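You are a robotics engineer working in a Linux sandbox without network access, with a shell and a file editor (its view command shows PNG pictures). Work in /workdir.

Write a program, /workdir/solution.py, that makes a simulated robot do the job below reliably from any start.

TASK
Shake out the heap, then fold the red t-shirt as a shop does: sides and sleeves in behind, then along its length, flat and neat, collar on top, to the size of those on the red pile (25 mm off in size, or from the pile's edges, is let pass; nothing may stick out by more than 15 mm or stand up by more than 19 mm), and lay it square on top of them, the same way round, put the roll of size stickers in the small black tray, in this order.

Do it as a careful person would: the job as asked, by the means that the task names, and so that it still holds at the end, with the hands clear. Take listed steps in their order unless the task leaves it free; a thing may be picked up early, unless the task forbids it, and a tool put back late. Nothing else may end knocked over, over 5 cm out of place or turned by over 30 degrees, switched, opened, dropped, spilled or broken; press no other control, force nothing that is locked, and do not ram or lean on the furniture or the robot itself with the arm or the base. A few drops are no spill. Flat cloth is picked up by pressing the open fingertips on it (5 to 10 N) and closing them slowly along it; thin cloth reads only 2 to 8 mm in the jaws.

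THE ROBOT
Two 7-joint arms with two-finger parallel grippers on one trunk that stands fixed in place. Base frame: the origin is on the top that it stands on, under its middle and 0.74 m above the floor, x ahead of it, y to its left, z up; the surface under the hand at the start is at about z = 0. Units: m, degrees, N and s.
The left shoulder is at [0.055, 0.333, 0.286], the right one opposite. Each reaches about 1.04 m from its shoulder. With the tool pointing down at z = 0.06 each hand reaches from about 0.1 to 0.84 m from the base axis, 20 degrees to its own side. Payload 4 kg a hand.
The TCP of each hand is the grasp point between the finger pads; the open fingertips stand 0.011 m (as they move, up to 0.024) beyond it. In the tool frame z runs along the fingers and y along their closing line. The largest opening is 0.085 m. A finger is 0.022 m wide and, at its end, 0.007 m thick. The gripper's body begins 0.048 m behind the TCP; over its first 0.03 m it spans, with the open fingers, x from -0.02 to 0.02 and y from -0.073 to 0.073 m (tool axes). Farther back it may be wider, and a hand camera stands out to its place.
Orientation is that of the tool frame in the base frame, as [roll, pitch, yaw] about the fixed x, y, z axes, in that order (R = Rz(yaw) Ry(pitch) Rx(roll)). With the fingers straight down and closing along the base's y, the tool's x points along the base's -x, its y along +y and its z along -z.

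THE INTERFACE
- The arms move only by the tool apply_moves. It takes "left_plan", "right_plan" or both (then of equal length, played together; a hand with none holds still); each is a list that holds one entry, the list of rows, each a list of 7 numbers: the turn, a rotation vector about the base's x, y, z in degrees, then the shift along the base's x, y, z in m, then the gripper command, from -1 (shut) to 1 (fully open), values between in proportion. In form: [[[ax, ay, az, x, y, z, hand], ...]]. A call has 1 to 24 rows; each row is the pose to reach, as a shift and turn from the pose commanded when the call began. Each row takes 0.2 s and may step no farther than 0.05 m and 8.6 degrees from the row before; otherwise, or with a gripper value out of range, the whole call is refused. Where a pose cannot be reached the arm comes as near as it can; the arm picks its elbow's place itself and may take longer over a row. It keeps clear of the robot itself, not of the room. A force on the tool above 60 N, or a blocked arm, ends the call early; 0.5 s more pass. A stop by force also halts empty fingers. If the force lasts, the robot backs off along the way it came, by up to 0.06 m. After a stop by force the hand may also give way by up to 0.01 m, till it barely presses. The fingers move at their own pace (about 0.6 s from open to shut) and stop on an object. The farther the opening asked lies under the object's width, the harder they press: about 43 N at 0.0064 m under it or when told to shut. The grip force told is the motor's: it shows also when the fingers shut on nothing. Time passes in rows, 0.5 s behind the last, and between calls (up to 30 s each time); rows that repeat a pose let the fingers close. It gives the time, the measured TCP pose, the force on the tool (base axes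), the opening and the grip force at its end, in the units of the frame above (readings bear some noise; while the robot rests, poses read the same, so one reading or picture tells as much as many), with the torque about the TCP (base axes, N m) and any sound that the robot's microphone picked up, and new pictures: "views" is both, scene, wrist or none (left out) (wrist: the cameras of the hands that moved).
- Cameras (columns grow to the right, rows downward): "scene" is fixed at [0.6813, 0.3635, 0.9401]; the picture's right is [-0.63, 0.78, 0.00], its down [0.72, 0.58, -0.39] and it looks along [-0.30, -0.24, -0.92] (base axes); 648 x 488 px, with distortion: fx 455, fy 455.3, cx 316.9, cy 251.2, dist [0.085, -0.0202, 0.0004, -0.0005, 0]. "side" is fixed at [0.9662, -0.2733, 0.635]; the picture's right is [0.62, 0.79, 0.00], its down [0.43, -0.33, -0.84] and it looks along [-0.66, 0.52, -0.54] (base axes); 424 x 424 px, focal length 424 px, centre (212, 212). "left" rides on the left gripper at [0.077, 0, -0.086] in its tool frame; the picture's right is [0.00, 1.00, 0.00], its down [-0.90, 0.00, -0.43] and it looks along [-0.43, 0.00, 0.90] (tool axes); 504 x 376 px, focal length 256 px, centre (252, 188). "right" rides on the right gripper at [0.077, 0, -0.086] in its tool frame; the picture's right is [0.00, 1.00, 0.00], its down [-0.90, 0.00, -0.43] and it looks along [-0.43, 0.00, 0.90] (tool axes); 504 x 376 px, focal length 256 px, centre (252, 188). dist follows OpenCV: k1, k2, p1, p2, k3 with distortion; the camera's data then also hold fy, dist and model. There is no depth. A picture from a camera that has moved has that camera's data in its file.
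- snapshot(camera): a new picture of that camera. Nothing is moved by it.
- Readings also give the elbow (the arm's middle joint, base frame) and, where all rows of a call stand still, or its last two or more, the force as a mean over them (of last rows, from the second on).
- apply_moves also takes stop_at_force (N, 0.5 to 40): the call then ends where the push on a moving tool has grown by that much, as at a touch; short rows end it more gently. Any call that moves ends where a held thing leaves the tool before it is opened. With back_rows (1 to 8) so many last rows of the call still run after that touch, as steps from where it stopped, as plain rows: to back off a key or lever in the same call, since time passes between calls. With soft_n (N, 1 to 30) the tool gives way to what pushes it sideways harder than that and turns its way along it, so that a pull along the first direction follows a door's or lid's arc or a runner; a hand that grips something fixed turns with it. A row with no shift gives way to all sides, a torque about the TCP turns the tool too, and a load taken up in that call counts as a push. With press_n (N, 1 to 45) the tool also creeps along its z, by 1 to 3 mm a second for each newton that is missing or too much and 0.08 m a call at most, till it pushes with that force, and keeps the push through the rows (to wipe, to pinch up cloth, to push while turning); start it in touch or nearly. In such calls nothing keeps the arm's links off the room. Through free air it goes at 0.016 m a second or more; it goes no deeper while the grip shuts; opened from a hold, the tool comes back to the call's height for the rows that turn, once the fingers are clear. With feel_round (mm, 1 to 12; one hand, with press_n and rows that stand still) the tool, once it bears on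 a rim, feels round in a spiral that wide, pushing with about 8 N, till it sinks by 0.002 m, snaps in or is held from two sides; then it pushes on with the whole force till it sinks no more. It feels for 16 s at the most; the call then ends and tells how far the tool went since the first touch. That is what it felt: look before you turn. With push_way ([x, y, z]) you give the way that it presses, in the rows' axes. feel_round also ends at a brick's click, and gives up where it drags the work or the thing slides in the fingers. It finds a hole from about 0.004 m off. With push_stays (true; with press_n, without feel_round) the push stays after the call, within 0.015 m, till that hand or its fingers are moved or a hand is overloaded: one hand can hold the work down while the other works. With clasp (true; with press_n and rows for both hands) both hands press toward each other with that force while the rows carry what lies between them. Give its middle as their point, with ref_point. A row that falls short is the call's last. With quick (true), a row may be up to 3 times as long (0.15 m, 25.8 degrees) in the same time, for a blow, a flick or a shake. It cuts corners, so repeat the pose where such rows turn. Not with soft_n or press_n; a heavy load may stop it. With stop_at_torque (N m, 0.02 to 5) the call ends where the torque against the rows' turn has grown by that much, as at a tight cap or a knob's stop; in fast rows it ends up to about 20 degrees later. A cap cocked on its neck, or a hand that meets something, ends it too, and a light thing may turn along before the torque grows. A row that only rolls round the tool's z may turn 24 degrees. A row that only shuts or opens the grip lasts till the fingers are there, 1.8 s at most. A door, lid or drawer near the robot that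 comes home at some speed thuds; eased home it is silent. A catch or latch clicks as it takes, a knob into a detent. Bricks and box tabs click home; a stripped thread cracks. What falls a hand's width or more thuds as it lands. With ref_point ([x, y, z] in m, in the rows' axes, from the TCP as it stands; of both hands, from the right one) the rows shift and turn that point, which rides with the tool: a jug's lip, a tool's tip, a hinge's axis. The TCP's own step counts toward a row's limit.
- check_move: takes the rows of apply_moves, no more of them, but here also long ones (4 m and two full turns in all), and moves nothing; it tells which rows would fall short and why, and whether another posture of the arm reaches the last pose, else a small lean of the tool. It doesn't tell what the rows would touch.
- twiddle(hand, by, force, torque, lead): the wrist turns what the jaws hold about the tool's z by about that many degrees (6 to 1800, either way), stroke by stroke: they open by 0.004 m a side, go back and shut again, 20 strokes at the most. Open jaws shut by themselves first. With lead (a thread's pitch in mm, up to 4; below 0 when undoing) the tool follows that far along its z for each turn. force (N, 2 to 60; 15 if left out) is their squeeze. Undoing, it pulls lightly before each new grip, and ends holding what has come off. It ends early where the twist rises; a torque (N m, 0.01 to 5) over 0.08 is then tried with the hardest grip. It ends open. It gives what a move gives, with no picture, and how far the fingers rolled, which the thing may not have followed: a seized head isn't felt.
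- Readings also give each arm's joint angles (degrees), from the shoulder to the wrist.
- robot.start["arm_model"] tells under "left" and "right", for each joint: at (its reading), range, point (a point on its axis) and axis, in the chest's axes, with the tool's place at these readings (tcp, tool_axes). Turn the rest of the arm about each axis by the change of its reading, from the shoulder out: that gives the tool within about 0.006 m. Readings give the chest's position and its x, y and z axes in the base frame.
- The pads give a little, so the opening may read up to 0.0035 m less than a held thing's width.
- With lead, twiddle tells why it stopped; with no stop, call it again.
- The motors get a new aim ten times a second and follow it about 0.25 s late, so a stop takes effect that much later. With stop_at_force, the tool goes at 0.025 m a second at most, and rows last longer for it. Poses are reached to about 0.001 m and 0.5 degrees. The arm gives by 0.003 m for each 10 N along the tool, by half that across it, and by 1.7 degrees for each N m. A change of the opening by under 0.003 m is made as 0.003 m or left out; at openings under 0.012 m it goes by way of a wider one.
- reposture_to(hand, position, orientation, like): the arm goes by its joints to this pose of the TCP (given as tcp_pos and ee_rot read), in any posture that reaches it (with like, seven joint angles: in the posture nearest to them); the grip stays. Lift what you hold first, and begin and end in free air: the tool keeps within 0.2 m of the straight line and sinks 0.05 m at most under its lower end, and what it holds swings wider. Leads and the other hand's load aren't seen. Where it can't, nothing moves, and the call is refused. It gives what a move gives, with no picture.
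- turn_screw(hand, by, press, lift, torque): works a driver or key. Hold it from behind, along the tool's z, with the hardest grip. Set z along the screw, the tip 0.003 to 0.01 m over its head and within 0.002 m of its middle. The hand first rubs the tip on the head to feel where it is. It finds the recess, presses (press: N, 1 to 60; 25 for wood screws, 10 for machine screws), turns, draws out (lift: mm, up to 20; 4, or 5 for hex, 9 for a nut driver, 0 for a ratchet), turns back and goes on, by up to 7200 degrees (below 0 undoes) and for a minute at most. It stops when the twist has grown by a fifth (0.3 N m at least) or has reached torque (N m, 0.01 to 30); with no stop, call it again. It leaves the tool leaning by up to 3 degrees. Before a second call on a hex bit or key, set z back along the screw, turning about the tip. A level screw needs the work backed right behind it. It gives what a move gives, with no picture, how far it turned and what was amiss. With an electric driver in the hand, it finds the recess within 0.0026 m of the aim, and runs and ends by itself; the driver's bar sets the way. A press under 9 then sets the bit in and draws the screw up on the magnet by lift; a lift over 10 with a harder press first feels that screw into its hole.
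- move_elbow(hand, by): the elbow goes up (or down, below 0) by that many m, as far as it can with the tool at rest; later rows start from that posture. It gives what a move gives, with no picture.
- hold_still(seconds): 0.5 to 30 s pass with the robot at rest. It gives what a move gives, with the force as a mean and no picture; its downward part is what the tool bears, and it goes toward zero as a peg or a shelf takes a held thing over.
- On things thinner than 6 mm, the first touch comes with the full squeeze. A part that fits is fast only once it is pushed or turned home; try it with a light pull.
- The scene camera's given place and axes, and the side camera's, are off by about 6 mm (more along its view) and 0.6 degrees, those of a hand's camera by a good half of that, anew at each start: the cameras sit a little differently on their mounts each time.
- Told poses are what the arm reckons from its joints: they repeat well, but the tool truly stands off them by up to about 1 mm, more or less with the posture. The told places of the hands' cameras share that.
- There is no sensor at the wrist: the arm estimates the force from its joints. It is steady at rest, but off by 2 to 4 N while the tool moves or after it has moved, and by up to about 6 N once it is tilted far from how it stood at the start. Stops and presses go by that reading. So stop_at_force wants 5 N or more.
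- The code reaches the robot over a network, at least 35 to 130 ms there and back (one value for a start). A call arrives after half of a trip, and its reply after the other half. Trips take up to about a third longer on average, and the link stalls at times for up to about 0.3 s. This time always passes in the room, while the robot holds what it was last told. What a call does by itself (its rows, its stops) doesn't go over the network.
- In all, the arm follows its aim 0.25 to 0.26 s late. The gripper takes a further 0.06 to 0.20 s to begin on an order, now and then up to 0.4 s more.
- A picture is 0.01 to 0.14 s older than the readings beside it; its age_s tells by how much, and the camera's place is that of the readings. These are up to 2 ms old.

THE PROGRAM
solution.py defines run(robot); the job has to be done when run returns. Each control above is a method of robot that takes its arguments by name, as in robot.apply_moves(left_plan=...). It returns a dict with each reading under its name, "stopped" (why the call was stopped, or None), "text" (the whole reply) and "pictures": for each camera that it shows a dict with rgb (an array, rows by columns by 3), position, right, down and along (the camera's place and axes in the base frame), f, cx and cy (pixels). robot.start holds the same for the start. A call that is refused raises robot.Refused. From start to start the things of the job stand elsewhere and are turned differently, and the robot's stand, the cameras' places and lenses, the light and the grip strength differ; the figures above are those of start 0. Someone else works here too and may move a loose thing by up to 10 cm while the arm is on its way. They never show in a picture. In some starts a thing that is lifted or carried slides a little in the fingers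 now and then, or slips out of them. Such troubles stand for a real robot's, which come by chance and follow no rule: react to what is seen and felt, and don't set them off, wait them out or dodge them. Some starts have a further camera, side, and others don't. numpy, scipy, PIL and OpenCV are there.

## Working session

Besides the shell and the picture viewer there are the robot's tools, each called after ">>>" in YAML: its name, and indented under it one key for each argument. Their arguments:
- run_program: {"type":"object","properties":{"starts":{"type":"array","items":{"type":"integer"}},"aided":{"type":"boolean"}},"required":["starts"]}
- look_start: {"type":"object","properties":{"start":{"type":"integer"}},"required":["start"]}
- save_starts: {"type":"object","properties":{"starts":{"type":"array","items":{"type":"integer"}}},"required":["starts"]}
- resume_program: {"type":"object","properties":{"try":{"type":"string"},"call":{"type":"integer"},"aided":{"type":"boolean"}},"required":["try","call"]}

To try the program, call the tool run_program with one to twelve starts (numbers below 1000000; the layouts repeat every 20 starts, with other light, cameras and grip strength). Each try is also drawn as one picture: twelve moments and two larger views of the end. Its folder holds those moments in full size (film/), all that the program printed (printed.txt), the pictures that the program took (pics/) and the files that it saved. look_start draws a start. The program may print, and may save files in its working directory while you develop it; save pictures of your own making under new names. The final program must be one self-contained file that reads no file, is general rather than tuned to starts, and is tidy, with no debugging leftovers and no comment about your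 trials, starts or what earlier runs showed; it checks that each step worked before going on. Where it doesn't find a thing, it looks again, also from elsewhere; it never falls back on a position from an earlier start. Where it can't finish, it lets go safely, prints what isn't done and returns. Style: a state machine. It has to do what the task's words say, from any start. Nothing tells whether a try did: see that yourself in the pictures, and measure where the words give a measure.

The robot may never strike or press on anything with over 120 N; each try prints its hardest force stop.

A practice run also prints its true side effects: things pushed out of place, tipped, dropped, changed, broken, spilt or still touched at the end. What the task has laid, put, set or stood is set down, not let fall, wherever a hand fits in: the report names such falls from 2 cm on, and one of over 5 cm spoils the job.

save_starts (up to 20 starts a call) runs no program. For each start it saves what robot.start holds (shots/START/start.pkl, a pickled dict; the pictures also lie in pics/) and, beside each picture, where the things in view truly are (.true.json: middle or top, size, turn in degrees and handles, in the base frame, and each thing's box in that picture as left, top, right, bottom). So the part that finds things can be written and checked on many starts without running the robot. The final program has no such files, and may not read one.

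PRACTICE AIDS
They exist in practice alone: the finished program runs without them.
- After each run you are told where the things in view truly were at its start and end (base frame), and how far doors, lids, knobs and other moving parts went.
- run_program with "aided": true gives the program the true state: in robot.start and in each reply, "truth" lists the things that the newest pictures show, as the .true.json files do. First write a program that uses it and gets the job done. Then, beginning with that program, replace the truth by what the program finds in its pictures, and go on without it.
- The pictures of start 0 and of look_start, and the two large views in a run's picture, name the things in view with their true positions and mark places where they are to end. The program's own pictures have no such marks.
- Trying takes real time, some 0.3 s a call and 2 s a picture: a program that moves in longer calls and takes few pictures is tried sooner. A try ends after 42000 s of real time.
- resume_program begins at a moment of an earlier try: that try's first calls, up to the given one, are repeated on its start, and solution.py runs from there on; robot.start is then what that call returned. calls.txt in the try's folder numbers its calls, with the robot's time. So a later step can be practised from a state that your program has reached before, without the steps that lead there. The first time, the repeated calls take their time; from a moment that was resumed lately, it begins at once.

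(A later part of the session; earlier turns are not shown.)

>>> run_program:
  starts: [127,133,142,143,144,145,146,149,150,152,154,158]

```text
start 127: the program ran to its end; ended at 415 s after 159 calls; force stops 0; side effects: none; picture: runs/026_start127/film.png
truly, at the start (base frame, m): red t-shirt middle [0.494, 0.095, 0.041], its own corners (two of the hem, then the upper outer ends) [[0.399, 0.082, 0.009], [0.502, 0.117, 0.001], [0.408, -0.012, 0.008], [0.419, 0.159, 0.001]], the middle of its top edge [0.6, 0.061, 0.004], 12% lying open; roll of size stickers middle [0.665, 0.439, 0.014], turned 81.0 degrees; band tray top [0.548, 0.428, 0.004], turned -12.0 degrees; small black tray middle [0.548, 0.428, 0.013], turned -12.0 degrees; pink face towel middle [0.41, 0.716, 0.033], its own corners [[0.42, 0.684, 0.007], [0.365, 0.808, 0.027], [0.468, 0.7, 0.007], [0.384, 0.618, 0.043]], 18% lying open; towel basket middle [0.395, 0.72, 0.05], turned 90.0 degrees
truly, at the end (base frame, m): red t-shirt middle [0.525, -0.282, 0.049], its own corners (two of the hem, then the upper outer ends) [[0.365, -0.329, 0.041], [0.404, -0.217, 0.048], [0.486, -0.348, 0.048], [0.501, -0.236, 0.051]], the middle of its top edge [0.351, -0.243, 0.042], 29% lying open; roll of size stickers middle [0.551, 0.426, 0.018], turned 80.0 degrees; band tray top [0.55, 0.428, 0.004], turned -12.0 degrees; small black tray middle [0.55, 0.428, 0.013], turned -12.0 degrees; pink face towel middle [0.41, 0.716, 0.033], its own corners [[0.42, 0.684, 0.007], [0.365, 0.808, 0.027], [0.468, 0.7, 0.007], [0.384, 0.618, 0.043]], 18% lying open; towel basket middle [0.395, 0.72, 0.05], turned 90.0 degrees; folded red t-shirt middle [0.508, -0.28, 0.029], turned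 82.0 degrees; folded red t-shirt middle [0.504, -0.28, 0.009], turned 80.0 degrees
Done.

start 133: the program ran to its end; ended at 381 s after 146 calls; force stops 0; side effects: none; picture: runs/026_start133/film.png
truly, at the start (base frame, m): red t-shirt middle [0.506, -0.035, 0.041], its own corners (two of the hem, then the upper outer ends) [[0.601, -0.022, 0.009], [0.498, -0.057, 0.001], [0.592, 0.072, 0.008], [0.581, -0.099, 0.001]], the middle of its top edge [0.4, -0.001, 0.004], 12% lying open; roll of size stickers middle [0.693, 0.326, 0.014], turned 105.0 degrees; band tray top [0.516, 0.354, 0.004], turned 93.0 degrees; small black tray middle [0.516, 0.354, 0.013], turned 93.0 degrees; pink face towel middle [0.41, 0.616, 0.033], its own corners [[0.42, 0.584, 0.007], [0.365, 0.708, 0.027], [0.468, 0.6, 0.007], [0.384, 0.518, 0.043]], 18% lying open; towel basket middle [0.395, 0.62, 0.05], turned 90.0 degrees
truly, at the end (base frame, m): red t-shirt middle [0.454, -0.389, 0.05], its own corners (two of the hem, then the upper outer ends) [[0.319, -0.489, 0.041], [0.303, -0.385, 0.049], [0.446, -0.447, 0.048], [0.47, -0.354, 0.053]], the middle of its top edge [0.283, -0.434, 0.041], 28% lying open; roll of size stickers middle [0.518, 0.354, 0.018], turned 105.0 degrees; band tray top [0.517, 0.353, 0.004], turned 93.0 degrees; small black tray middle [0.517, 0.353, 0.013], turned 93.0 degrees; pink face towel middle [0.41, 0.616, 0.033], its own corners [[0.42, 0.584, 0.007], [0.365, 0.708, 0.027], [0.468, 0.6, 0.007], [0.384, 0.518, 0.043]], 18% lying open; towel basket middle [0.395, 0.62, 0.05], turned 90.0 degrees; folded red t-shirt middle [0.436, -0.39, 0.029], turned 107.0 degrees; folded red t-shirt middle [0.436, -0.394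, 0.009], turned 105.0 degrees
Done.

start 142: the program ran to its end; ended at 492 s after 187 calls; force stops 0; side effects: none; picture: runs/026_start142/film.png
truly, at the start (base frame, m): red t-shirt middle [0.506, 0.065, 0.041], its own corners (two of the hem, then the upper outer ends) [[0.601, 0.078, 0.009], [0.498, 0.043, 0.001], [0.592, 0.172, 0.008], [0.581, 0.001, 0.001]], the middle of its top edge [0.4, 0.099, 0.004], 12% lying open; roll of size stickers middle [0.67, 0.409, 0.014], turned 83.0 degrees; band tray top [0.535, 0.445, 0.004], turned -150.0 degrees; small black tray middle [0.535, 0.445, 0.013], turned -150.0 degrees; pink face towel middle [0.41, 0.716, 0.033], its own corners [[0.42, 0.684, 0.007], [0.365, 0.808, 0.027], [0.468, 0.7, 0.007], [0.384, 0.618, 0.043]], 18% lying open; towel basket middle [0.395, 0.72, 0.05], turned 90.0 degrees; folded red t-shirt middle [0.518, -0.276, 0.029], turned 72.0 degrees; folded red t-shirt middle [0.515, -0.288, 0.009], turned 69.0 degrees
truly, at the end (base frame, m): red t-shirt middle [0.539, -0.271, 0.05], its own corners (two of the hem, then the upper outer ends) [[0.353, -0.3, 0.041], [0.426, -0.213, 0.056], [0.593, -0.225, 0.056], [0.54, -0.235, 0.057]], the middle of its top edge [0.371, -0.211, 0.041], 28% lying open; roll of size stickers middle [0.533, 0.444, 0.018], turned 84.0 degrees; band tray top [0.535, 0.445, 0.004], turned -151.0 degrees; small black tray middle [0.535, 0.445, 0.013], turned -151.0 degrees; pink face towel middle [0.41, 0.716, 0.033], its own corners [[0.42, 0.684, 0.007], [0.365, 0.808, 0.027], [0.468, 0.7, 0.007], [0.384, 0.618, 0.043]], 18% lying open; towel basket middle [0.395, 0.72, 0.05], turned 90.0 degrees; folded red t-shirt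 middle [0.518, -0.276, 0.029], turned 72.0 degrees; folded red t-shirt middle [0.515, -0.288, 0.009], turned 69.0 degrees
Setback in fold_near: a layer of the hem has slipped from the fingers.
Done.

start 143: the program ran to its end; ended at 389 s after 147 calls; force stops 0; side effects: none; picture: runs/026_start143/film.png
truly, at the start (base frame, m): red t-shirt middle [0.494, -0.005, 0.041], its own corners (two of the hem, then the upper outer ends) [[0.399, -0.018, 0.009], [0.502, 0.017, 0.001], [0.408, -0.112, 0.008], [0.419, 0.059, 0.001]], the middle of its top edge [0.6, -0.039, 0.004], 12% lying open; roll of size stickers middle [0.642, 0.337, 0.014], turned 95.0 degrees; band tray top [0.505, 0.343, 0.004], turned 108.0 degrees; small black tray middle [0.505, 0.343, 0.013], turned 108.0 degrees; pink face towel middle [0.41, 0.616, 0.033], its own corners [[0.42, 0.584, 0.007], [0.365, 0.708, 0.027], [0.468, 0.6, 0.007], [0.384, 0.518, 0.043]], 18% lying open; towel basket middle [0.395, 0.62, 0.05], turned 90.0 degrees
truly, at the end (base frame, m): red t-shirt middle [0.496, -0.39, 0.05], its own corners (two of the hem, then the upper outer ends) [[0.351, -0.466, 0.041], [0.368, -0.379, 0.048], [0.5, -0.439, 0.047], [0.46, -0.348, 0.053]], the middle of its top edge [0.314, -0.416, 0.041], 28% lying open; roll of size stickers middle [0.508, 0.35, 0.018], turned 93.0 degrees; band tray top [0.507, 0.346, 0.004], turned 108.0 degrees; small black tray middle [0.507, 0.346, 0.013], turned 108.0 degrees; pink face towel middle [0.41, 0.616, 0.033], its own corners [[0.42, 0.584, 0.007], [0.365, 0.708, 0.027], [0.468, 0.6, 0.007], [0.384, 0.518, 0.043]], 18% lying open; towel basket middle [0.395, 0.62, 0.05], turned 90.0 degrees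; folded red t-shirt middle [0.475, -0.398, 0.029], turned 102.0 degrees; folded red t-shirt middle [0.474, -0.408, 0.009], turned 99.0 degrees
Done.

start 144: the program ran to its end; ended at 411 s after 158 calls; force stops 0; side effects: none; picture: runs/026_start144/film.png
truly, at the start (base frame, m): red t-shirt middle [0.406, -0.135, 0.041], its own corners (two of the hem, then the upper outer ends) [[0.501, -0.122, 0.009], [0.398, -0.157, 0.001], [0.492, -0.028, 0.008], [0.481, -0.199, 0.001]], the middle of its top edge [0.3, -0.101, 0.004], 12% lying open; roll of size stickers middle [0.598, 0.216, 0.014], turned 114.0 degrees; band tray top [0.379, 0.248, 0.004], turned 71.0 degrees; pink face towel middle [0.31, 0.516, 0.033], its own corners [[0.32, 0.484, 0.007], [0.265, 0.608, 0.027], [0.368, 0.5, 0.007], [0.284, 0.418, 0.043]], 18% lying open; towel basket middle [0.295, 0.52, 0.05], turned 90.0 degrees
truly, at the end (base frame, m): red t-shirt middle [0.352, -0.451, 0.051], its own corners (two of the hem, then the upper outer ends) [[0.216, -0.521, 0.041], [0.238, -0.44, 0.054], [0.362, -0.428, 0.044], [0.34, -0.417, 0.056]], the middle of its top edge [0.174, -0.466, 0.041], 28% lying open; roll of size stickers middle [0.38, 0.248, 0.018], turned 115.0 degrees; band tray top [0.378, 0.248, 0.004], turned 71.0 degrees; small black tray middle [0.378, 0.248, 0.013], turned 71.0 degrees; pink face towel middle [0.31, 0.516, 0.033], its own corners [[0.32, 0.484, 0.007], [0.265, 0.608, 0.027], [0.368, 0.5, 0.007], [0.284, 0.418, 0.043]], 18% lying open; towel basket middle [0.295, 0.52, 0.05], turned 90.0 degrees; folded red t-shirt middle [0.335, -0.459, 0.029], turned 95.0 degrees; folded red t-shirt middle [0.332, -0.468, 0.009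], turned 93.0 degrees
Done.

start 145: the program ran to its end; ended at 380 s after 151 calls; force stops 0; side effects: none; picture: runs/026_start145/film.png
truly, at the start (base frame, m): red t-shirt middle [0.494, 0.195, 0.041], its own corners (two of the hem, then the upper outer ends) [[0.399, 0.182, 0.009], [0.502, 0.217, 0.001], [0.408, 0.088, 0.008], [0.419, 0.259, 0.001]], the middle of its top edge [0.6, 0.161, 0.004], 12% lying open; roll of size stickers middle [0.69, 0.504, 0.014], turned 123.0 degrees; band tray top [0.528, 0.548, 0.004], turned 90.0 degrees; small black tray middle [0.528, 0.548, 0.013], turned 90.0 degrees; folded red t-shirt middle [0.515, -0.214, 0.029], turned 92.0 degrees
truly, at the end (base frame, m): red t-shirt middle [0.535, -0.214, 0.05], its own corners (two of the hem, then the upper outer ends) [[0.4, -0.265, 0.043], [0.412, -0.187, 0.047], [0.525, -0.276, 0.048], [0.527, -0.162, 0.059]], the middle of its top edge [0.365, -0.199, 0.043], 27% lying open; roll of size stickers middle [0.531, 0.555, 0.018], turned 137.0 degrees; band tray top [0.532, 0.552, 0.004], turned 90.0 degrees; small black tray middle [0.532, 0.552, 0.013], turned 90.0 degrees; pink face towel middle [0.41, 0.816, 0.033], its own corners [[0.42, 0.784, 0.007], [0.365, 0.908, 0.027], [0.468, 0.8, 0.007], [0.384, 0.718, 0.043]], 18% lying open; towel basket middle [0.395, 0.82, 0.05], turned 90.0 degrees; folded red t-shirt middle [0.515, -0.214, 0.029], turned 92.0 degrees; folded red t-shirt middle [0.51, -0.219, 0.009], turned 89.0 degrees
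Setback in clear_roll: the roll was not carried.
Done.

start 146: the program ran to its end; ended at 65 s after 26 calls; force stops 0; side effects: none; picture: runs/026_start146/film.png
truly, at the start (base frame, m): red t-shirt middle [0.506, -0.035, 0.041], its own corners (two of the hem, then the upper outer ends) [[0.601, -0.022, 0.009], [0.498, -0.057, 0.001], [0.592, 0.072, 0.008], [0.581, -0.099, 0.001]], the middle of its top edge [0.4, -0.001, 0.004], 12% lying open; roll of size stickers middle [0.659, 0.32, 0.014], turned 102.0 degrees; band tray top [0.494, 0.361, 0.004], turned 59.0 degrees; small black tray middle [0.494, 0.361, 0.013], turned 59.0 degrees; pink face towel middle [0.41, 0.616, 0.033], its own corners [[0.42, 0.584, 0.007], [0.365, 0.708, 0.027], [0.468, 0.6, 0.007], [0.384, 0.518, 0.043]], 18% lying open; towel basket middle [0.395, 0.62, 0.05], turned 90.0 degrees
truly, at the end (base frame, m): red t-shirt middle [0.506, -0.035, 0.041], its own corners (two of the hem, then the upper outer ends) [[0.601, -0.022, 0.009], [0.498, -0.057, 0.001], [0.592, 0.072, 0.008], [0.581, -0.099, 0.001]], the middle of its top edge [0.4, -0.001, 0.004], 12% lying open; roll of size stickers middle [0.653, 0.359, 0.025], turned 48.0 degrees; band tray top [0.494, 0.361, 0.004], turned 59.0 degrees
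Setback in clear_roll: the roll was not carried.
Setback in clear_roll: the roll or the tray is not found.
Setback in clear_roll: the roll or the tray is not found.
Setback in clear_roll: the roll or the tray is not found.
Not done: the shirt does not lie folded on the pile; the roll of stickers is not in the tray.

start 149: the program ran to its end; ended at 407 s after 159 calls; force stops 0; side effects: none; picture: runs/026_start149/film.png
truly, at the start (base frame, m): red t-shirt middle [0.494, 0.095, 0.041], its own corners (two of the hem, then the upper outer ends) [[0.399, 0.082, 0.009], [0.502, 0.117, 0.001], [0.408, -0.012, 0.008], [0.419, 0.159, 0.001]], the middle of its top edge [0.6, 0.061, 0.004], 12% lying open; roll of size stickers middle [0.69, 0.423, 0.014], turned 84.0 degrees; band tray top [0.479, 0.463, 0.004], turned 94.0 degrees; pink face towel middle [0.41, 0.716, 0.033], its own corners [[0.42, 0.684, 0.007], [0.365, 0.808, 0.027], [0.468, 0.7, 0.007], [0.384, 0.618, 0.043]], 18% lying open; towel basket middle [0.395, 0.72, 0.05], turned 90.0 degrees; small black tray middle [0.479, 0.463, 0.013], turned 94.0 degrees
truly, at the end (base frame, m): red t-shirt middle [0.553, -0.299, 0.05], its own corners (two of the hem, then the upper outer ends) [[0.426, -0.364, 0.047], [0.432, -0.277, 0.049], [0.558, -0.298, 0.044], [0.52, -0.259, 0.05]], the middle of its top edge [0.38, -0.34, 0.041], 29% lying open; roll of size stickers middle [0.483, 0.466, 0.018], turned 84.0 degrees; band tray top [0.481, 0.464, 0.004], turned 94.0 degrees; small black tray middle [0.481, 0.464, 0.013], turned 94.0 degrees; pink face towel middle [0.41, 0.716, 0.033], its own corners [[0.42, 0.684, 0.007], [0.365, 0.808, 0.027], [0.468, 0.7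, 0.007], [0.384, 0.618, 0.043]], 18% lying open; towel basket middle [0.395, 0.72, 0.05], turned 90.0 degrees; folded red t-shirt middle [0.531, -0.3, 0.029], turned 105.0 degrees; folded red t-shirt middle [0.53, -0.307, 0.009], turned 103.0 degrees
Setback in fold_length: the collar end has slipped from the fingers.
Done.

start 150: the program ran to its end; ended at 376 s after 145 calls; force stops 0; side effects: none; picture: runs/026_start150/film.png
truly, at the start (base frame, m): red t-shirt middle [0.506, -0.035, 0.041], its own corners (two of the hem, then the upper outer ends) [[0.601, -0.022, 0.009], [0.498, -0.057, 0.001], [0.592, 0.072, 0.008], [0.581, -0.099, 0.001]], the middle of its top edge [0.4, -0.001, 0.004], 12% lying open; roll of size stickers middle [0.652, 0.304, 0.014], turned 72.0 degrees; band tray top [0.526, 0.353, 0.004], turned 76.0 degrees; small black tray middle [0.526, 0.353, 0.013], turned 76.0 degrees; pink face towel middle [0.41, 0.616, 0.033], its own corners [[0.42, 0.584, 0.007], [0.365, 0.708, 0.027], [0.468, 0.6, 0.007], [0.384, 0.518, 0.043]], 18% lying open; towel basket middle [0.395, 0.62, 0.05], turned 90.0 degrees; folded red t-shirt middle [0.448, -0.406, 0.029], turned 83.0 degrees; folded red t-shirt middle [0.444, -0.406, 0.009], turned 80.0 degrees
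truly, at the end (base frame, m): red t-shirt middle [0.468, -0.404, 0.05], its own corners (two of the hem, then the upper outer ends) [[0.288, -0.461, 0.041], [0.342, -0.357, 0.05], [0.451, -0.467, 0.045], [0.491, -0.378, 0.056]], the middle of its top edge [0.295, -0.372, 0.041], 28% lying open; roll of size stickers middle [0.527, 0.35, 0.018], turned 72.0 degrees; band tray top [0.529, 0.351, 0.004], turned 76.0 degrees; small black tray middle [0.529, 0.351, 0.013], turned 76.0 degrees; pink face towel middle [0.41, 0.616, 0.033], its own corners [[0.42, 0.584, 0.007], [0.365, 0.708, 0.027], [0.468, 0.6, 0.007], [0.384, 0.518, 0.043]], 18% lying open; towel basket middle [0.395, 0.62, 0.05], turned 90.0 degrees; folded red t-shirt middle [0.448, -0.406, 0.029], turned 83.0 degrees; folded red t-shirt middle [0.444, -0.406, 0.009], turned 80.0 degrees
Done.

start 152: the program ran to its end; ended at 1249 s after 465 calls; force stops 0; side effects: none; picture: runs/026_start152/film.png
truly, at the start (base frame, m): red t-shirt middle [0.406, -0.035, 0.041], its own corners (two of the hem, then the upper outer ends) [[0.501, -0.022, 0.009], [0.398, -0.057, 0.001], [0.492, 0.072, 0.008], [0.481, -0.099, 0.001]], the middle of its top edge [0.3, -0.001, 0.004], 12% lying open; roll of size stickers middle [0.581, 0.313, 0.014], turned 112.0 degrees; band tray top [0.416, 0.341, 0.004], turned 92.0 degrees; small black tray middle [0.416, 0.341, 0.013], turned 92.0 degrees; pink face towel middle [0.31, 0.616, 0.033], its own corners [[0.32, 0.584, 0.007], [0.265, 0.708, 0.027], [0.368, 0.6, 0.007], [0.284, 0.518, 0.043]], 18% lying open; towel basket middle [0.295, 0.62, 0.05], turned 90.0 degrees
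truly, at the end (base frame, m): red t-shirt middle [0.454, -0.418, 0.051], its own corners (two of the hem, then the upper outer ends) [[0.584, -0.287, 0.022], [0.358, -0.353, 0.041], [0.451, -0.403, 0.067], [0.479, -0.519, 0.04]], the middle of its top edge [0.244, -0.445, 0.041], 31% lying open; roll of size stickers middle [0.418, 0.34, 0.018], turned 113.0 degrees; band tray top [0.417, 0.341, 0.004], turned 92.0 degrees; small black tray middle [0.417, 0.341, 0.013], turned 92.0 degrees; pink face towel middle [0.31, 0.616, 0.033], its own corners [[0.32, 0.584, 0.007], [0.265, 0.708, 0.027], [0.368, 0.6, 0.007], [0.284, 0.518, 0.043]], 18% lying open; towel basket middle [0.295, 0.62, 0.05], turned 90.0 degrees; folded red t-shirt middle [0.405, -0.444, 0.029], turned 93.0 degrees; folded red t-shirt middle [0.401, -0.451, 0.009], turned 91.0 degrees
Setback in flatten: the shirt does not lie flat on the pile.
Setback in take_off: the shirt cannot be pinched.
Setback in take_off: the shirt cannot be pinched.
Setback in shake: no corner trails on the table.
Setback in shake: no corner trails on the table.
Setback in shake: no corner trails on the table.
Setback in shake: the shirt did not hang from a corner.
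Setback in fold_length: the folded sides are not seen.
Setback in fold_length: the folded sides are not seen.
Setback in fold_length: the folded sides are not seen.
Setback in shake: the cloth has moved.
Setback in take_shoulder: the shirt does not lie spread between a cuff and its hem.
Setback in inspect: the shirt does not lie square on the pile.
Not done: the shirt does not lie folded on the pile.

start 154: the program ran to its end; ended at 415 s after 158 calls; force stops 0; side effects: none; picture: runs/026_start154/film.png
truly, at the start (base frame, m): red t-shirt middle [0.406, -0.135, 0.041], its own corners (two of the hem, then the upper outer ends) [[0.501, -0.122, 0.009], [0.398, -0.157, 0.001], [0.492, -0.028, 0.008], [0.481, -0.199, 0.001]], the middle of its top edge [0.3, -0.101, 0.004], 12% lying open; roll of size stickers middle [0.555, 0.221, 0.014], turned 111.0 degrees; band tray top [0.426, 0.261, 0.004], turned 77.0 degrees; small black tray middle [0.426, 0.261, 0.013], turned 77.0 degrees; pink face towel middle [0.31, 0.516, 0.033], its own corners [[0.32, 0.484, 0.007], [0.265, 0.608, 0.027], [0.368, 0.5, 0.007], [0.284, 0.418, 0.043]], 18% lying open; towel basket middle [0.295, 0.52, 0.05], turned 90.0 degrees
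truly, at the end (base frame, m): red t-shirt middle [0.386, -0.449, 0.05], its own corners (two of the hem, then the upper outer ends) [[0.219, -0.523, 0.044], [0.278, -0.448, 0.055], [0.404, -0.399, 0.055], [0.385, -0.409, 0.059]], the middle of its top edge [0.207, -0.436, 0.041], 28% lying open; roll of size stickers middle [0.431, 0.258, 0.018], turned 113.0 degrees; band tray top [0.429, 0.26, 0.004], turned 76.0 degrees; small black tray middle [0.429, 0.26, 0.013], turned 76.0 degrees; pink face towel middle [0.31, 0.516, 0.033], its own corners [[0.32, 0.484, 0.007], [0.265, 0.608, 0.027], [0.368, 0.5, 0.007], [0.284, 0.418, 0.043]], 18% lying open; towel basket middle [0.295, 0.52, 0.05], turned 90.0 degrees; folded red t-shirt middle [0.366, -0.446, 0.029], turned 88.0 degrees; folded red t-shirt middle [0.36, -0.448, 0.009], turned 86.0 degrees
Done.

start 158: the program ran to its end; ended at 438 s after 170 calls; force stops 0; side effects: none; picture: runs/026_start158/film.png
truly, at the start (base frame, m): red t-shirt middle [0.394, -0.005, 0.041], its own corners (two of the hem, then the upper outer ends) [[0.299, -0.018, 0.009], [0.402, 0.017, 0.001], [0.308, -0.112, 0.008], [0.319, 0.059, 0.001]], the middle of its top edge [0.5, -0.039, 0.004], 12% lying open; roll of size stickers middle [0.551, 0.308, 0.014], turned 100.0 degrees; band tray top [0.378, 0.35, 0.004], turned 106.0 degrees; small black tray middle [0.378, 0.35, 0.013], turned 106.0 degrees; pink face towel middle [0.31, 0.616, 0.033], its own corners [[0.32, 0.584, 0.007], [0.265, 0.708, 0.027], [0.368, 0.6, 0.007], [0.284, 0.518, 0.043]], 18% lying open; towel basket middle [0.295, 0.62, 0.05], turned 90.0 degrees
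truly, at the end (base frame, m): red t-shirt middle [0.36, -0.44, 0.049], its own corners (two of the hem, then the upper outer ends) [[0.221, -0.447, 0.048], [0.209, -0.355, 0.048], [0.361, -0.503, 0.048], [0.308, -0.376, 0.049]], the middle of its top edge [0.181, -0.442, 0.041], 28% lying open; roll of size stickers middle [0.379, 0.35, 0.018], turned 99.0 degrees; band tray top [0.38, 0.351, 0.004], turned 107.0 degrees; small black tray middle [0.38, 0.351, 0.013], turned 107.0 degrees; pink face towel middle [0.31, 0.616, 0.033], its own corners [[0.32, 0.584, 0.007], [0.265, 0.708, 0.027], [0.368, 0.6, 0.007], [0.284, 0.518, 0.043]], 18% lying open; towel basket middle [0.295, 0.62, 0.05], turned 90.0 degrees; folded red t-shirt middle [0.348, -0.442, 0.029], turned 95.0 degrees; folded red t-shirt middle [0.344, -0.451, 0.009], turned 93.0 degrees
Done.
```

```bash
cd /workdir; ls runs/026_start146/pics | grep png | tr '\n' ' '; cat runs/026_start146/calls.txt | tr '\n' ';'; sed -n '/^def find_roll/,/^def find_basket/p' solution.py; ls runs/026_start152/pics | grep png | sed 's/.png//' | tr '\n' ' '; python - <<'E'
import cv2,numpy as np,glob
F=sorted(glob.glob('runs/026_start146/pics/*_left.png'))[3:11]
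ims=[cv2.putText(cv2.imread(f),f[-12:],(5,20),0,.6,(0,255,0),2) for f in F]
cv2.imwrite('tmp/a.png',np.vstack([np.hstack(ims[:4]),np.hstack(ims[4:8])]))
E
```

```text
000_left.png 000_right.png 000_scene.png 000_side.png 005_left.png 005_right.png 006_left.png 006_right.png 010_left.png 012_left.png 018_left.png 020_left.png 021_left.png 022_left.png 024_left.png 025_left.png 026_left.png 028_left.png 029_left.png 030_left.png 033_left.png 035_left.png 1 7.9 s reposture_to;2 15.8 s reposture_to;3 16.9 s apply_moves;4 19.9 s apply_moves;5 21.2 s reposture_to;6 24.2 s reposture_to;7 26.9 s apply_moves;8 28.4 s apply_moves;9 29.6 s apply_moves;10 32.2 s apply_moves;11 33.5 s apply_moves;12 36.0 s apply_moves;13 38.1 s apply_moves;14 40.2 s apply_moves;15 42.4 s apply_moves;16 45.1 s apply_moves;17 46.9 s apply_moves;18 48.3 s apply_moves;19 50.5 s apply_moves;20 53.2 s apply_moves;21 55.0 s apply_moves;22 56.4 s apply_moves;23 59.3 s reposture_to;24 61.5 s apply_moves;25 64.2 s apply_moves;26 65.2 s apply_moves;def find_roll(view):
    """The middle of the white ring with its dark core."""
    plan = view.plan(ROLL_TOP)
    blue = np.where(plan.seen, np.log(np.maximum(plan.colour[..., 2], 1e-3)), 0).astype(np.float32)
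    radius = np.hypot(*(np.indices((37, 37)) - 18)) * CELL

    def mean(layer, inner, outer):
        ring = ((radius >= inner) & (radius <= outer)).astype(np.float32)
        return cv2.filter2D(layer, -1, ring / ring.sum())

    ring = mean(blue, 0.015, 0.024)
    spread = np.sqrt(np.maximum(mean(blue ** 2, 0.015, 0.024) - ring ** 2, 0))
    score = np.minimum(ring - mean(blue, 0, 0.009), ring - mean(blue, 0.034, 0.043)) - spread
    score[(mean(plan.seen.astype(np.float32), 0, 0.03) < 0.98) | (ring < 0.15)] = 0
    best = np.unravel_index(score.argmax(), score.shape)
    if score[best] < 0.2:
        return None
    near = (np.linalg.norm(GRID - GRID[best], axis=-1) < 0.012) & (score > 0.7 * score[best])
    return GRID[near].mean(0)


def find_tray(view):
    """The dark square that stands free on the table."""
    plan = view.plan(TRAY_TOP - 0.005)
    if not plan.dark.any():
        return None
    part = ndimage.find_objects(plan.seen.astype(int))[0]
    dark = filled(morph(plan.dark, cv2.MORPH_CLOSE, 0.005))
    layers = [layer[part].astype(np.float32) for layer in (dark, plan.seen, plan.seen & ~plan.dark & ~plan.red)]
    offsets = np.moveaxis(np.indices((81, 81)) - 40, 0, -1) * CELL
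    angles, scores = np.arange(-45, 45, 3), []
    for angle in angles:
        size = 2 * np.abs(offsets @ np.array([along(angle), along(angle + 90)]).T).max(-1)
        inside = np.clip((TRAY_SIZE - size) / (2 * CELL) + 0.5, 0, 1)
        around = (size < TRAY_SIZE + 0.03) - inside
        solid, seen, clear = (cv2.filter2D(layer, -1, kernel / kernel.sum(), borderType=cv2.BORDER_CONSTANT)
                              for layer, kernel in zip(layers, (inside, inside + around, around)))
        scores.append(np.where((solid > 0.85) & (seen > 0.95) & (clear > 0.62), 2 * solid + clear, 0))
    scores = np.array(scores)
    if scores.max() == 0:
        return None
    turns, rows, columns = np.nonzero(scores > scores.max() - 0.03)
    way = along(heading(np.mean([along(4 * a) for a in angles[turns]], 0)) / 4)
    return Box(GRID[part][rows, columns].mean(0), way, TRAY_SIZE, TRAY_SIZE)


def find_basket(view, tray):
000_left 000_right 000_scene 000_side 005_left 005_right 006_left 006_right 010_left 012_left 020_left 027_left 027_right 029_left 029_right 030_left 030_right 034_right 044_left 048_left 060_right 063_right 074_left 085_left 085_right 096_left 096_right 097_left 097_right 110_left 110_right 119_left 119_right 124_left 124_right 169_right 171_right 172_right 182_right 184_right 185_right 197_right 199_right 200_right 223_left 229_left 235_left 240_left 244_left 252_right 254_right 264_right 266_right 276_left 286_left 286_right 295_left 295_right 296_left 296_right 307_left 307_right 309_left 309_right 310_left 310_right 315_left 315_right 318_right 326_left 327_left 332_left 334_left 344_right 351_left 351_right 355_right 362_left 364_left 374_right 376_right 385_left 395_left 395_right 403_left 403_right 404_left 404_right 416_left 416_right 423_left 423_right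 428_left 428_right 469_right 470_right 472_right 484_right 486_right 487_right 498_right 500_right 501_right 502_right 508_left 509_left 514_left 515_left 516_left 522_left 
```

View /workdir/tmp/a.png

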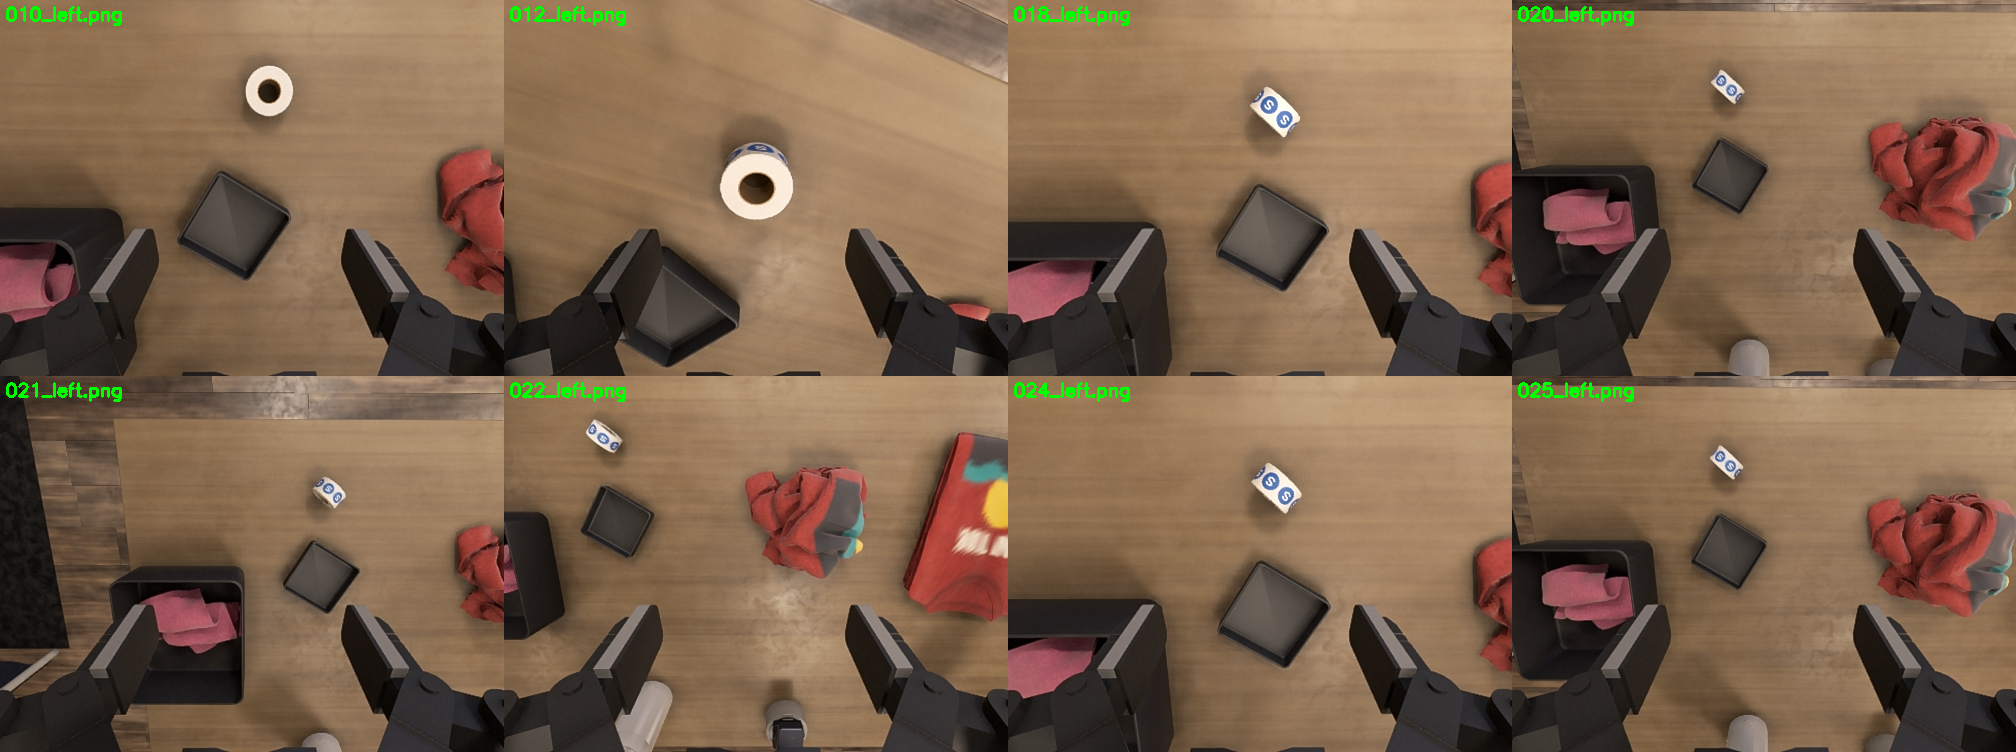

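View /workdir/runs/026_start152/film.png

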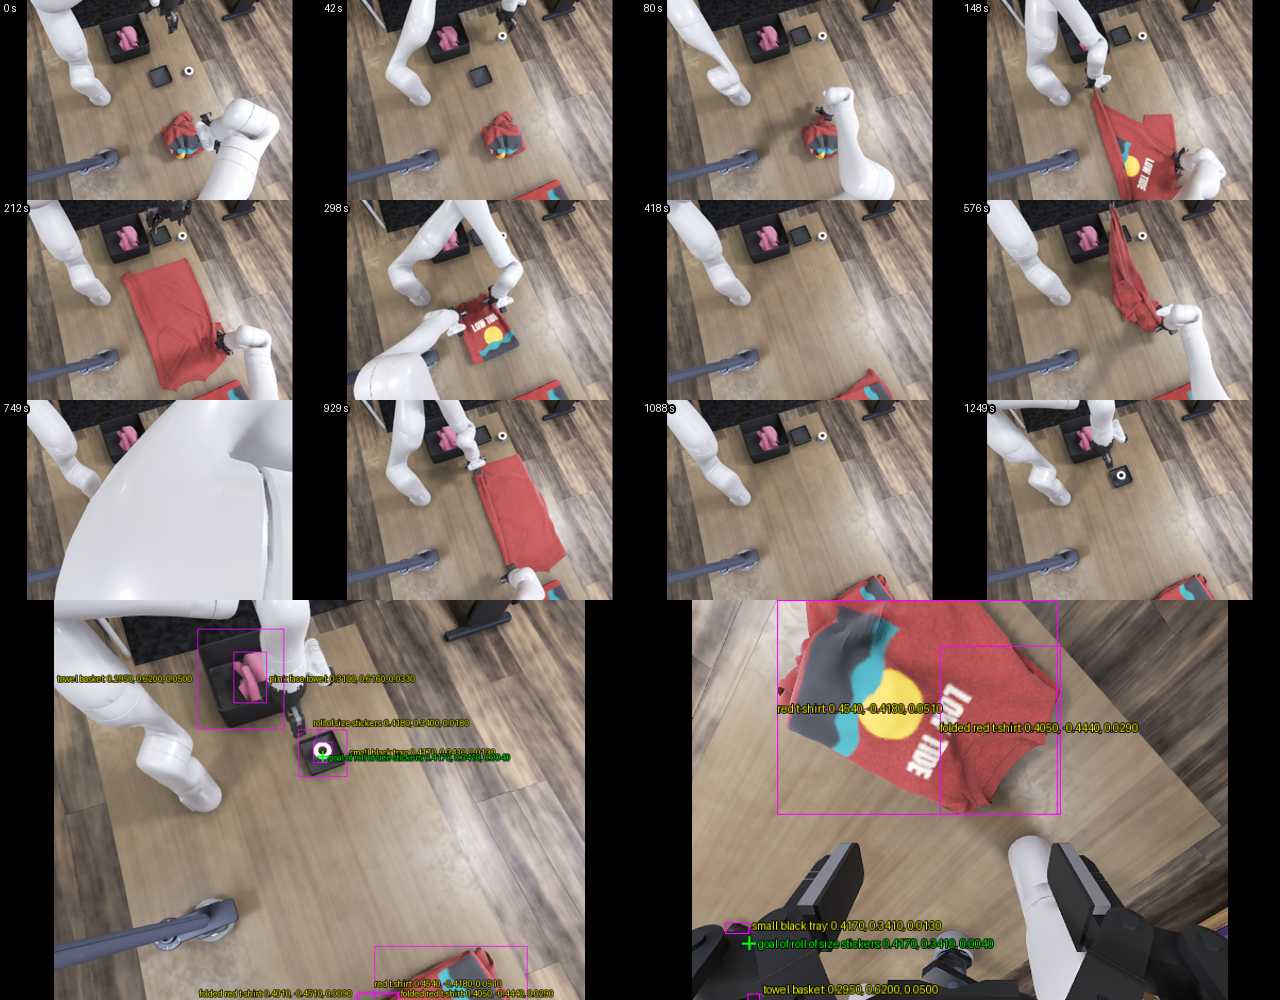

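```bash
cd /workdir; python - <<'E'
import cv2,numpy as np
n=['026_start152/110_left','026_start152/124_left','026_start152/171_right','026_start152/307_left','026_start152/416_left','026_start152/428_left','026_start152/470_right','026_start152/307_right','025_start122/104_left','025_start122/116_left','025_start122/166_right','025_start121/165_right']
ims=[cv2.putText(cv2.imread('runs/%s/pics/%s.png'%tuple(k.split('/'))),k[9:],(5,20),0,.6,(0,255,0),2) for k in n]
cv2.imwrite('tmp/a.png',np.vstack([np.hstack(ims[i:i+4]) for i in (0,4,8)]))
E
for d in runs/01[56]_start*; do echo -n "${d:5} "; grep -E "peeled|over the pile|on the pile|result" $d/log.txt | cut -c1-150 | tr '\n' '|' | cut -c1-600; echo; done | head -30; grep -n "def show" -A12 src/dbg.py; sed -n '/^class Plan/,/^class Box/p' solution.py
```

```text
015_start40 peeled t=264.1 real=9380 ('l', [0.476, -0.121, 0.308], [-1.1, 0.6, -0.3], 0.0068, -46) ('r', [0.259, -0.121, 0.307], [1.8, -1.5, 0.2], 0.0072, 25) |over the pile t=268.5 real=9657 ('l', [0.688, -0.271, 0.364], [-1.0, -2.1, -1.4], 0.0068, -37) ('r', [0.694, -0.489, 0.365], [0.8, 1.2, 0.2], 0.0068, |on the pile t=271.8 real=9869 ('l', [0.362, -0.291, 0.057], [1.9, -1.1, 2.1], 0.0068, -31) ('r', [0.366, -0.511, 0.055], [3.2, 2.0, 2.8], 0.0068, 92) |result (array([-0.00294558,  0.00706411]), 1.9023165799194028, np.float64(0.3468800000000003), np.float64(0.29100000000000037)) stray 0.02 ink 0.02|

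015_start41 peeled t=253.0 real=9487 ('l', [0.487, -0.131, 0.308], [1.6, -1.2, -1.5], 0.0066, -64) ('r', [0.263, -0.141, 0.308], [0.7, 0.5, -0.4], 0.007, 24) |over the pile t=257.4 real=9743 ('l', [0.753, -0.198, 0.364], [2.9, -3.5, 2.1], 0.0062, -56) ('r', [0.741, -0.426, 0.364], [-0.8, 1.9, -0.9], 0.0066, |on the pile t=260.9 real=9960 ('l', [0.424, -0.195, 0.056], [4.1, -0.9, 1.1], 0.0062, -51) ('r', [0.413, -0.423, 0.056], [0.1, 1.8, -1.0], 0.0066, 91)|result (array([0.00040892, 0.00346154]), 0.24916278781945378, np.float64(0.3424000000000002), np.float64(0.27800000000000036)) stray 0.006 ink 0.02|

015_start42 
015_start45 peeled t=254.2 real=9049 ('l', [0.485, -0.057, 0.305], [-2.3, 1.1, -0.2], 0.0065, -44) ('r', [0.267, -0.064, 0.307], [0.4, -1.6, -1.1], 0.0075, 24) |over the pile t=258.6 real=9319 ('l', [0.718, -0.088, 0.364], [-1.3, -0.7, -2.5], 0.0065, -34) ('r', [0.721, -0.309, 0.361], [-1.4, -0.5, -1.9], 0.007|on the pile t=262.0 real=9561 ('l', [0.391, -0.11, 0.056], [-1.2, -1.5, -0.2], 0.0061, -30) ('r', [0.395, -0.333, 0.057], [0.2, 0.5, -0.3], 0.0071, 10|result (array([-0.00572501,  0.00423201]), 1.9236235802000885, np.float64(0.34516000000000024), np.float64(0.27300000000000035)) stray 0.011 ink 0.02

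015_start47 peeled t=257.4 real=8858 ('l', [0.48, -0.098, 0.305], [-0.2, 0.0, -0.5], 0.0068, -41) ('r', [0.261, -0.116, 0.304], [1.3, 0.8, -0.6], 0.0068, 25) |over the pile t=261.7 real=9140 ('l', [0.737, -0.195, 0.361], [-0.3, -0.5, 1.4], 0.0068, -34) ('r', [0.705, -0.413, 0.361], [1.2, 2.3, 1.1], 0.0068, 9|on the pile t=265.2 real=9384 ('l', [0.414, -0.162, 0.056], [0.9, -3.0, 1.7], 0.0068, -30) ('r', [0.382, -0.383, 0.056], [2.7, 1.4, 0.8], 0.0068, 94) |result (array([-0.00329133, -0.0068794 ]), -0.08124665393190345, np.float64(0.35982000000000025), np.float64(0.27700000000000036)) stray 0.012 ink 0.0|

015_start48 
015_start49 peeled t=257.5 real=9536 ('l', [0.442, -0.089, 0.307], [0.2, -0.7, -0.3], 0.0073, -50) ('r', [0.227, -0.089, 0.309], [1.3, -0.7, -1.4], 0.0067, 33) |over the pile t=263.4 real=9890 ('l', [0.707, -0.127, 0.366], [1.5, -0.5, -2.0], 0.0073, -37) ('r', [0.758, -0.337, 0.366], [1.1, -0.8, 0.6], 0.0064, |on the pile t=266.8 real=10090 ('l', [0.393, -0.222, 0.057], [1.6, -1.0, -0.8], 0.0073, -28) ('r', [0.443, -0.434, 0.055], [0.0, 1.2, 0.5], 0.0064, 94|result (array([0.00499385, 0.00591195]), 1.815959794559129, np.float64(0.34856000000000026), np.float64(0.28800000000000037)) stray 0.022 ink 0.02|

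015_start50 peeled t=274.4 real=9292 ('l', [0.495, -0.117, 0.308], [-1.7, 0.5, -0.6], 0.0059, -47) ('r', [0.285, -0.134, 0.309], [2.9, 0.3, -0.9], 0.008, 21) |over the pile t=279.0 real=9585 ('l', [0.679, -0.32, 0.365], [-2.1, -1.5, 1.3], 0.0059, -36) ('r', [0.65, -0.529, 0.365], [0.7, -0.2, -0.4], 0.0077, 9|on the pile t=282.3 real=9791 ('l', [0.351, -0.286, 0.056], [0.1, 0.2, 0.9], 0.0059, -30) ('r', [0.321, -0.495, 0.056], [3.1, 0.0, 0.9], 0.0077, 97) |result (array([0.00188906, 0.00047053]), 0.41184271321139665, np.float64(0.33880000000000027), np.float64(0.27400000000000035)) stray 0.008 ink 0.018|

015_start54 peeled t=290.6 real=10619 ('l', [0.462, -0.114, 0.299], [-2.2, -1.1, -3.4], 0.0061, -43) ('r', [0.26, -0.124, 0.299], [0.2, -2.6, -2.3], 0.0065, 25) |over the pile t=294.9 real=10778 ('l', [0.591, -0.348, 0.357], [-3.0, -3.0, -3.5], 0.0051, -30) ('r', [0.579, -0.553, 0.356], [0.7, -1.4, -2.2], 0.006|on the pile t=298.9 real=10935 ('l', [0.269, -0.348, 0.054], [-0.2, -2.0, -1.4], 0.0051, -25) ('r', [0.261, -0.554, 0.055], [1.9, 0.4, -0.4], 0.0065, |result (array([ 0.00121838, -0.00614584]), 0.19364425986336453, np.float64(0.3485600000000002), np.float64(0.27300000000000035)) stray 0.009 ink 0.0

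015_start56 peeled t=281.9 real=10354 ('l', [0.493, -0.1, 0.297], [0.1, -0.8, -1.5], 0.0064, -59) ('r', [0.292, -0.118, 0.299], [3.4, 1.5, -2.7], 0.0064, 35) |over the pile t=286.9 real=10523 ('l', [0.701, -0.263, 0.355], [0.2, -1.3, -1.2], 0.0064, -49) ('r', [0.708, -0.465, 0.356], [2.0, 1.5, -1.6], 0.0044,|on the pile t=291.0 real=10686 ('l', [0.382, -0.285, 0.056], [1.8, -0.4, -0.4], 0.0064, -42) ('r', [0.389, -0.49, 0.055], [1.7, 1.4, -0.2], 0.0044, 88|result (array([0.0006639 , 0.00716368]), 0.6603118758685502, np.float64(0.3322400000000002), np.float64(0.27400000000000035)) stray 0.012 ink 0.019|

015_start57 peeled t=273.3 real=9650 ('l', [0.458, -0.083, 0.302], [-1.2, 1.2, -0.5], 0.0056, -52) ('r', [0.247, -0.092, 0.301], [-0.7, -0.9, -2.5], 0.0068, 37) |over the pile t=278.0 real=9902 ('l', [0.774, -0.159, 0.36], [1.5, -1.9, -0.1], 0.0053, -44) ('r', [0.757, -0.372, 0.359], [-0.6, 1.6, -2.0], 0.0068, |on the pile t=281.5 real=10088 ('l', [0.45, -0.151, 0.055], [2.5, 0.6, 2.3], 0.0053, -37) ('r', [0.435, -0.366, 0.056], [-0.9, 0.1, 0.0], 0.0068, 87) |result (array([0.00186828, 0.00766495]), 1.824067027211444, np.float64(0.3586400000000003), np.float64(0.28200000000000036)) stray 0.018 ink 0.021|

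015_start59 peeled t=298.1 real=10498 ('l', [0.481, -0.079, 0.292], [-0.4, 0.1, -1.2], 0.0052, -55) ('r', [0.277, -0.092, 0.296], [0.6, 1.1, 1.1], 0.0056, 40) |over the pile t=303.1 real=10660 ('l', [0.742, -0.228, 0.352], [-0.6, -2.1, -3.1], 0.0052, -50) ('r', [0.683, -0.425, 0.35], [0.0, -0.7, 0.9], 0.0052,|on the pile t=306.6 real=10787 ('l', [0.439, -0.149, 0.055], [1.2, -0.9, 1.2], 0.0048, -46) ('r', [0.38, -0.346, 0.055], [0.4, 0.0, 1.4], 0.0052, 85) |result None stray 0.034 ink 0.004|TROUBLE the shirt does not lie square on the pile|

016_start43 peeled t=254.0 real=10450 ('l', [0.488, -0.113, 0.296], [-1.6, 1.2, -1.0], 0.0064, -44) ('r', [0.253, -0.128, 0.297], [1.4, -0.2, -0.7], 0.0067, 24) |over the pile t=259.7 real=10845 ('l', [0.668, -0.235, 0.352], [-0.6, -0.1, 1.7], 0.0064, -32) ('r', [0.713, -0.469, 0.352], [0.0, 2.4, -0.5], 0.0064,|on the pile t=262.9 real=11077 ('l', [0.359, -0.301, 0.056], [0.6, 0.7, 2.8], 0.0064, -27) ('r', [0.402, -0.536, 0.055], [3.4, 2.4, 0.1], 0.0064, 95) |result (array([-0.00956359,  0.00173162]), 1.233639560682228) stray 0.021 ink 0.02|

016_start44 peeled t=296.0 real=12316 ('l', [0.436, -0.11, 0.293], [0.1, 0.1, -1.8], 0.0055, -54) ('r', [0.203, -0.109, 0.293], [-0.5, -0.5, -1.0], 0.0061, -142) |over the pile t=301.2 real=12483 ('l', [0.547, -0.327, 0.351], [-0.1, -0.8, -0.2], 0.0055, -38) ('r', [0.563, -0.562, 0.349], [-2.1, 2.0, -1.3], 0.004|on the pile t=304.5 real=12587 ('l', [0.235, -0.36, 0.055], [0.8, -0.4, 1.1], 0.0055, -32) ('r', [0.252, -0.592, 0.055], [2.5, 0.5, 1.0], 0.0043, -73)|result (array([-0.02171774, -0.00655698]), 0.36838957438357234) stray 0.036 ink 0.016|TROUBLE the shirt does not lie square on the pile|

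016_start46 peeled t=262.7 real=11185 ('l', [0.446, -0.113, 0.301], [-2.3, 0.0, 0.1], 0.0072, -43) ('r', [0.238, -0.129, 0.3], [0.7, 0.4, -1.7], 0.008, 22) |over the pile t=267.7 real=11569 ('l', [0.7, -0.325, 0.359], [0.3, 0.2, -0.3], 0.0068, -35) ('r', [0.665, -0.534, 0.36], [-0.3, 1.8, -1.5], 0.008, 90)|on the pile t=271.0 real=11791 ('l', [0.38, -0.281, 0.056], [1.3, 0.1, 2.0], 0.0068, -29) ('r', [0.346, -0.492, 0.055], [1.1, 0.7, 1.7], 0.008, 89) |result (array([-0.00056745,  0.02451922]), 0.9357182929159258) stray 0.007 ink 0.018|

016_start51 peeled t=265.1 real=11323 ('l', [0.426, -0.122, 0.299], [-1.2, -1.2, -2.2], 0.0047, -41) ('r', [0.213, -0.127, 0.299], [-0.6, 0.6, -1.0], 0.0051, 20) |over the pile t=270.6 real=11634 ('l', [0.607, -0.365, 0.357], [1.7, -2.5, -3.6], 0.0047, -28) ('r', [0.585, -0.577, 0.356], [-1.5, 2.0, -0.1], 0.0047|on the pile t=273.8 real=11791 ('l', [0.29, -0.341, 0.056], [2.5, -1.8, -0.1], 0.0044, -24) ('r', [0.266, -0.554, 0.055], [-1.0, 1.8, 0.7], 0.0047, 96|result (array([-0.01841192,  0.00948826]), 2.062847527790809) stray 0.021 ink 0.019|

8:def show(arms, tag=''):
9-    L = arms.reply
10-    log(tag, 't=%.1f real=%.0f' % (L['clock'], time.time() - T0), *[(h[0], np.round(arms.tip(h), 3).tolist(), L[h+'_force'], L[h+'_grip_width'], round(L[h+'_joint angles'][2])) for h in HANDS], L.get('stopped') or '')
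11-    for t in L.get('truth', []) or []:
12-        if t.get('name') == 'red t-shirt': log('    ', t['own_corners'], 'neck', t['neck'], 'top', t['top_z'], 'open', t['lies_open'])
13-
14-_move = Arms.move
15-def _logged(self, ways, *a, **k):
16-    ok = _move(self, ways, *a, **k)
17-    odd = [l[:200] for l in self.reply['text'].split('\n') if l and ':' not in l[:24] and 'joints allow' not in l]
18-    if not ok or (odd and 'press_n' not in k): log('  ! move', ok, list(ways), 't=%.1f' % self.reply['clock'], self.reply['stopped'], odd[:3], *([] if ok else [self.reply[h + '_joint angles'] for h in ways]))
19-    return ok
20-Arms.move = _logged
class Plan:
    """A map of the table: which cells are seen, and their kinds of colour."""

    def __init__(self, colour, seen, slant):
        self.colour, self.seen, self.slant = colour, seen, slant
        warm, yellow, light = np.moveaxis(View.tones(colour), -1, 0)
        self.red = seen & (warm > 0.33) & (yellow < 0.25)
        self.yellow = seen & (((yellow > 0.4) & (light > -0.3)) | ((yellow > 0.17) & (light > 0.1)))
        self.teal = seen & (warm < -0.5)
        grey = seen & (warm < 0.2) & (warm + yellow < -0.24)
        self.dark = ((grey & (light < -0.1)) | (seen & (light < -1.05))) & ~self.teal & ~self.red
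        self.bright = seen & (colour[..., 1] > 0.8) & ~self.teal & ~self.red

    @staticmethod
    def merge(plans):
        """Each cell from the view that sees it most nearly from above."""
        slants = np.array([np.where(p.seen, p.slant, np.inf) for p in plans])
        colour = np.take_along_axis(np.array([p.colour for p in plans]), slants.argmin(0)[None, ..., None], 0)[0]
        return Plan(colour, np.isfinite(slants.min(0)), slants.min(0))

    def cloth(self):
        """All that is red shirt, with its print."""
        red = morph(self.red, cv2.MORPH_OPEN, CELL)
        near = cv2.distanceTransform((~red).astype(np.uint8), cv2.DIST_L2, 3) * CELL < 0.12
        inked = (self.yellow | self.teal | self.dark) & near
        parts = blobs(morph(red | inked, cv2.MORPH_CLOSE, 0.005), 0.0004)
        return filled(sum((p for p in parts if area(p & red) > 0.15 * area(p)), np.zeros(red.shape, int)) > 0)


class Box:
```

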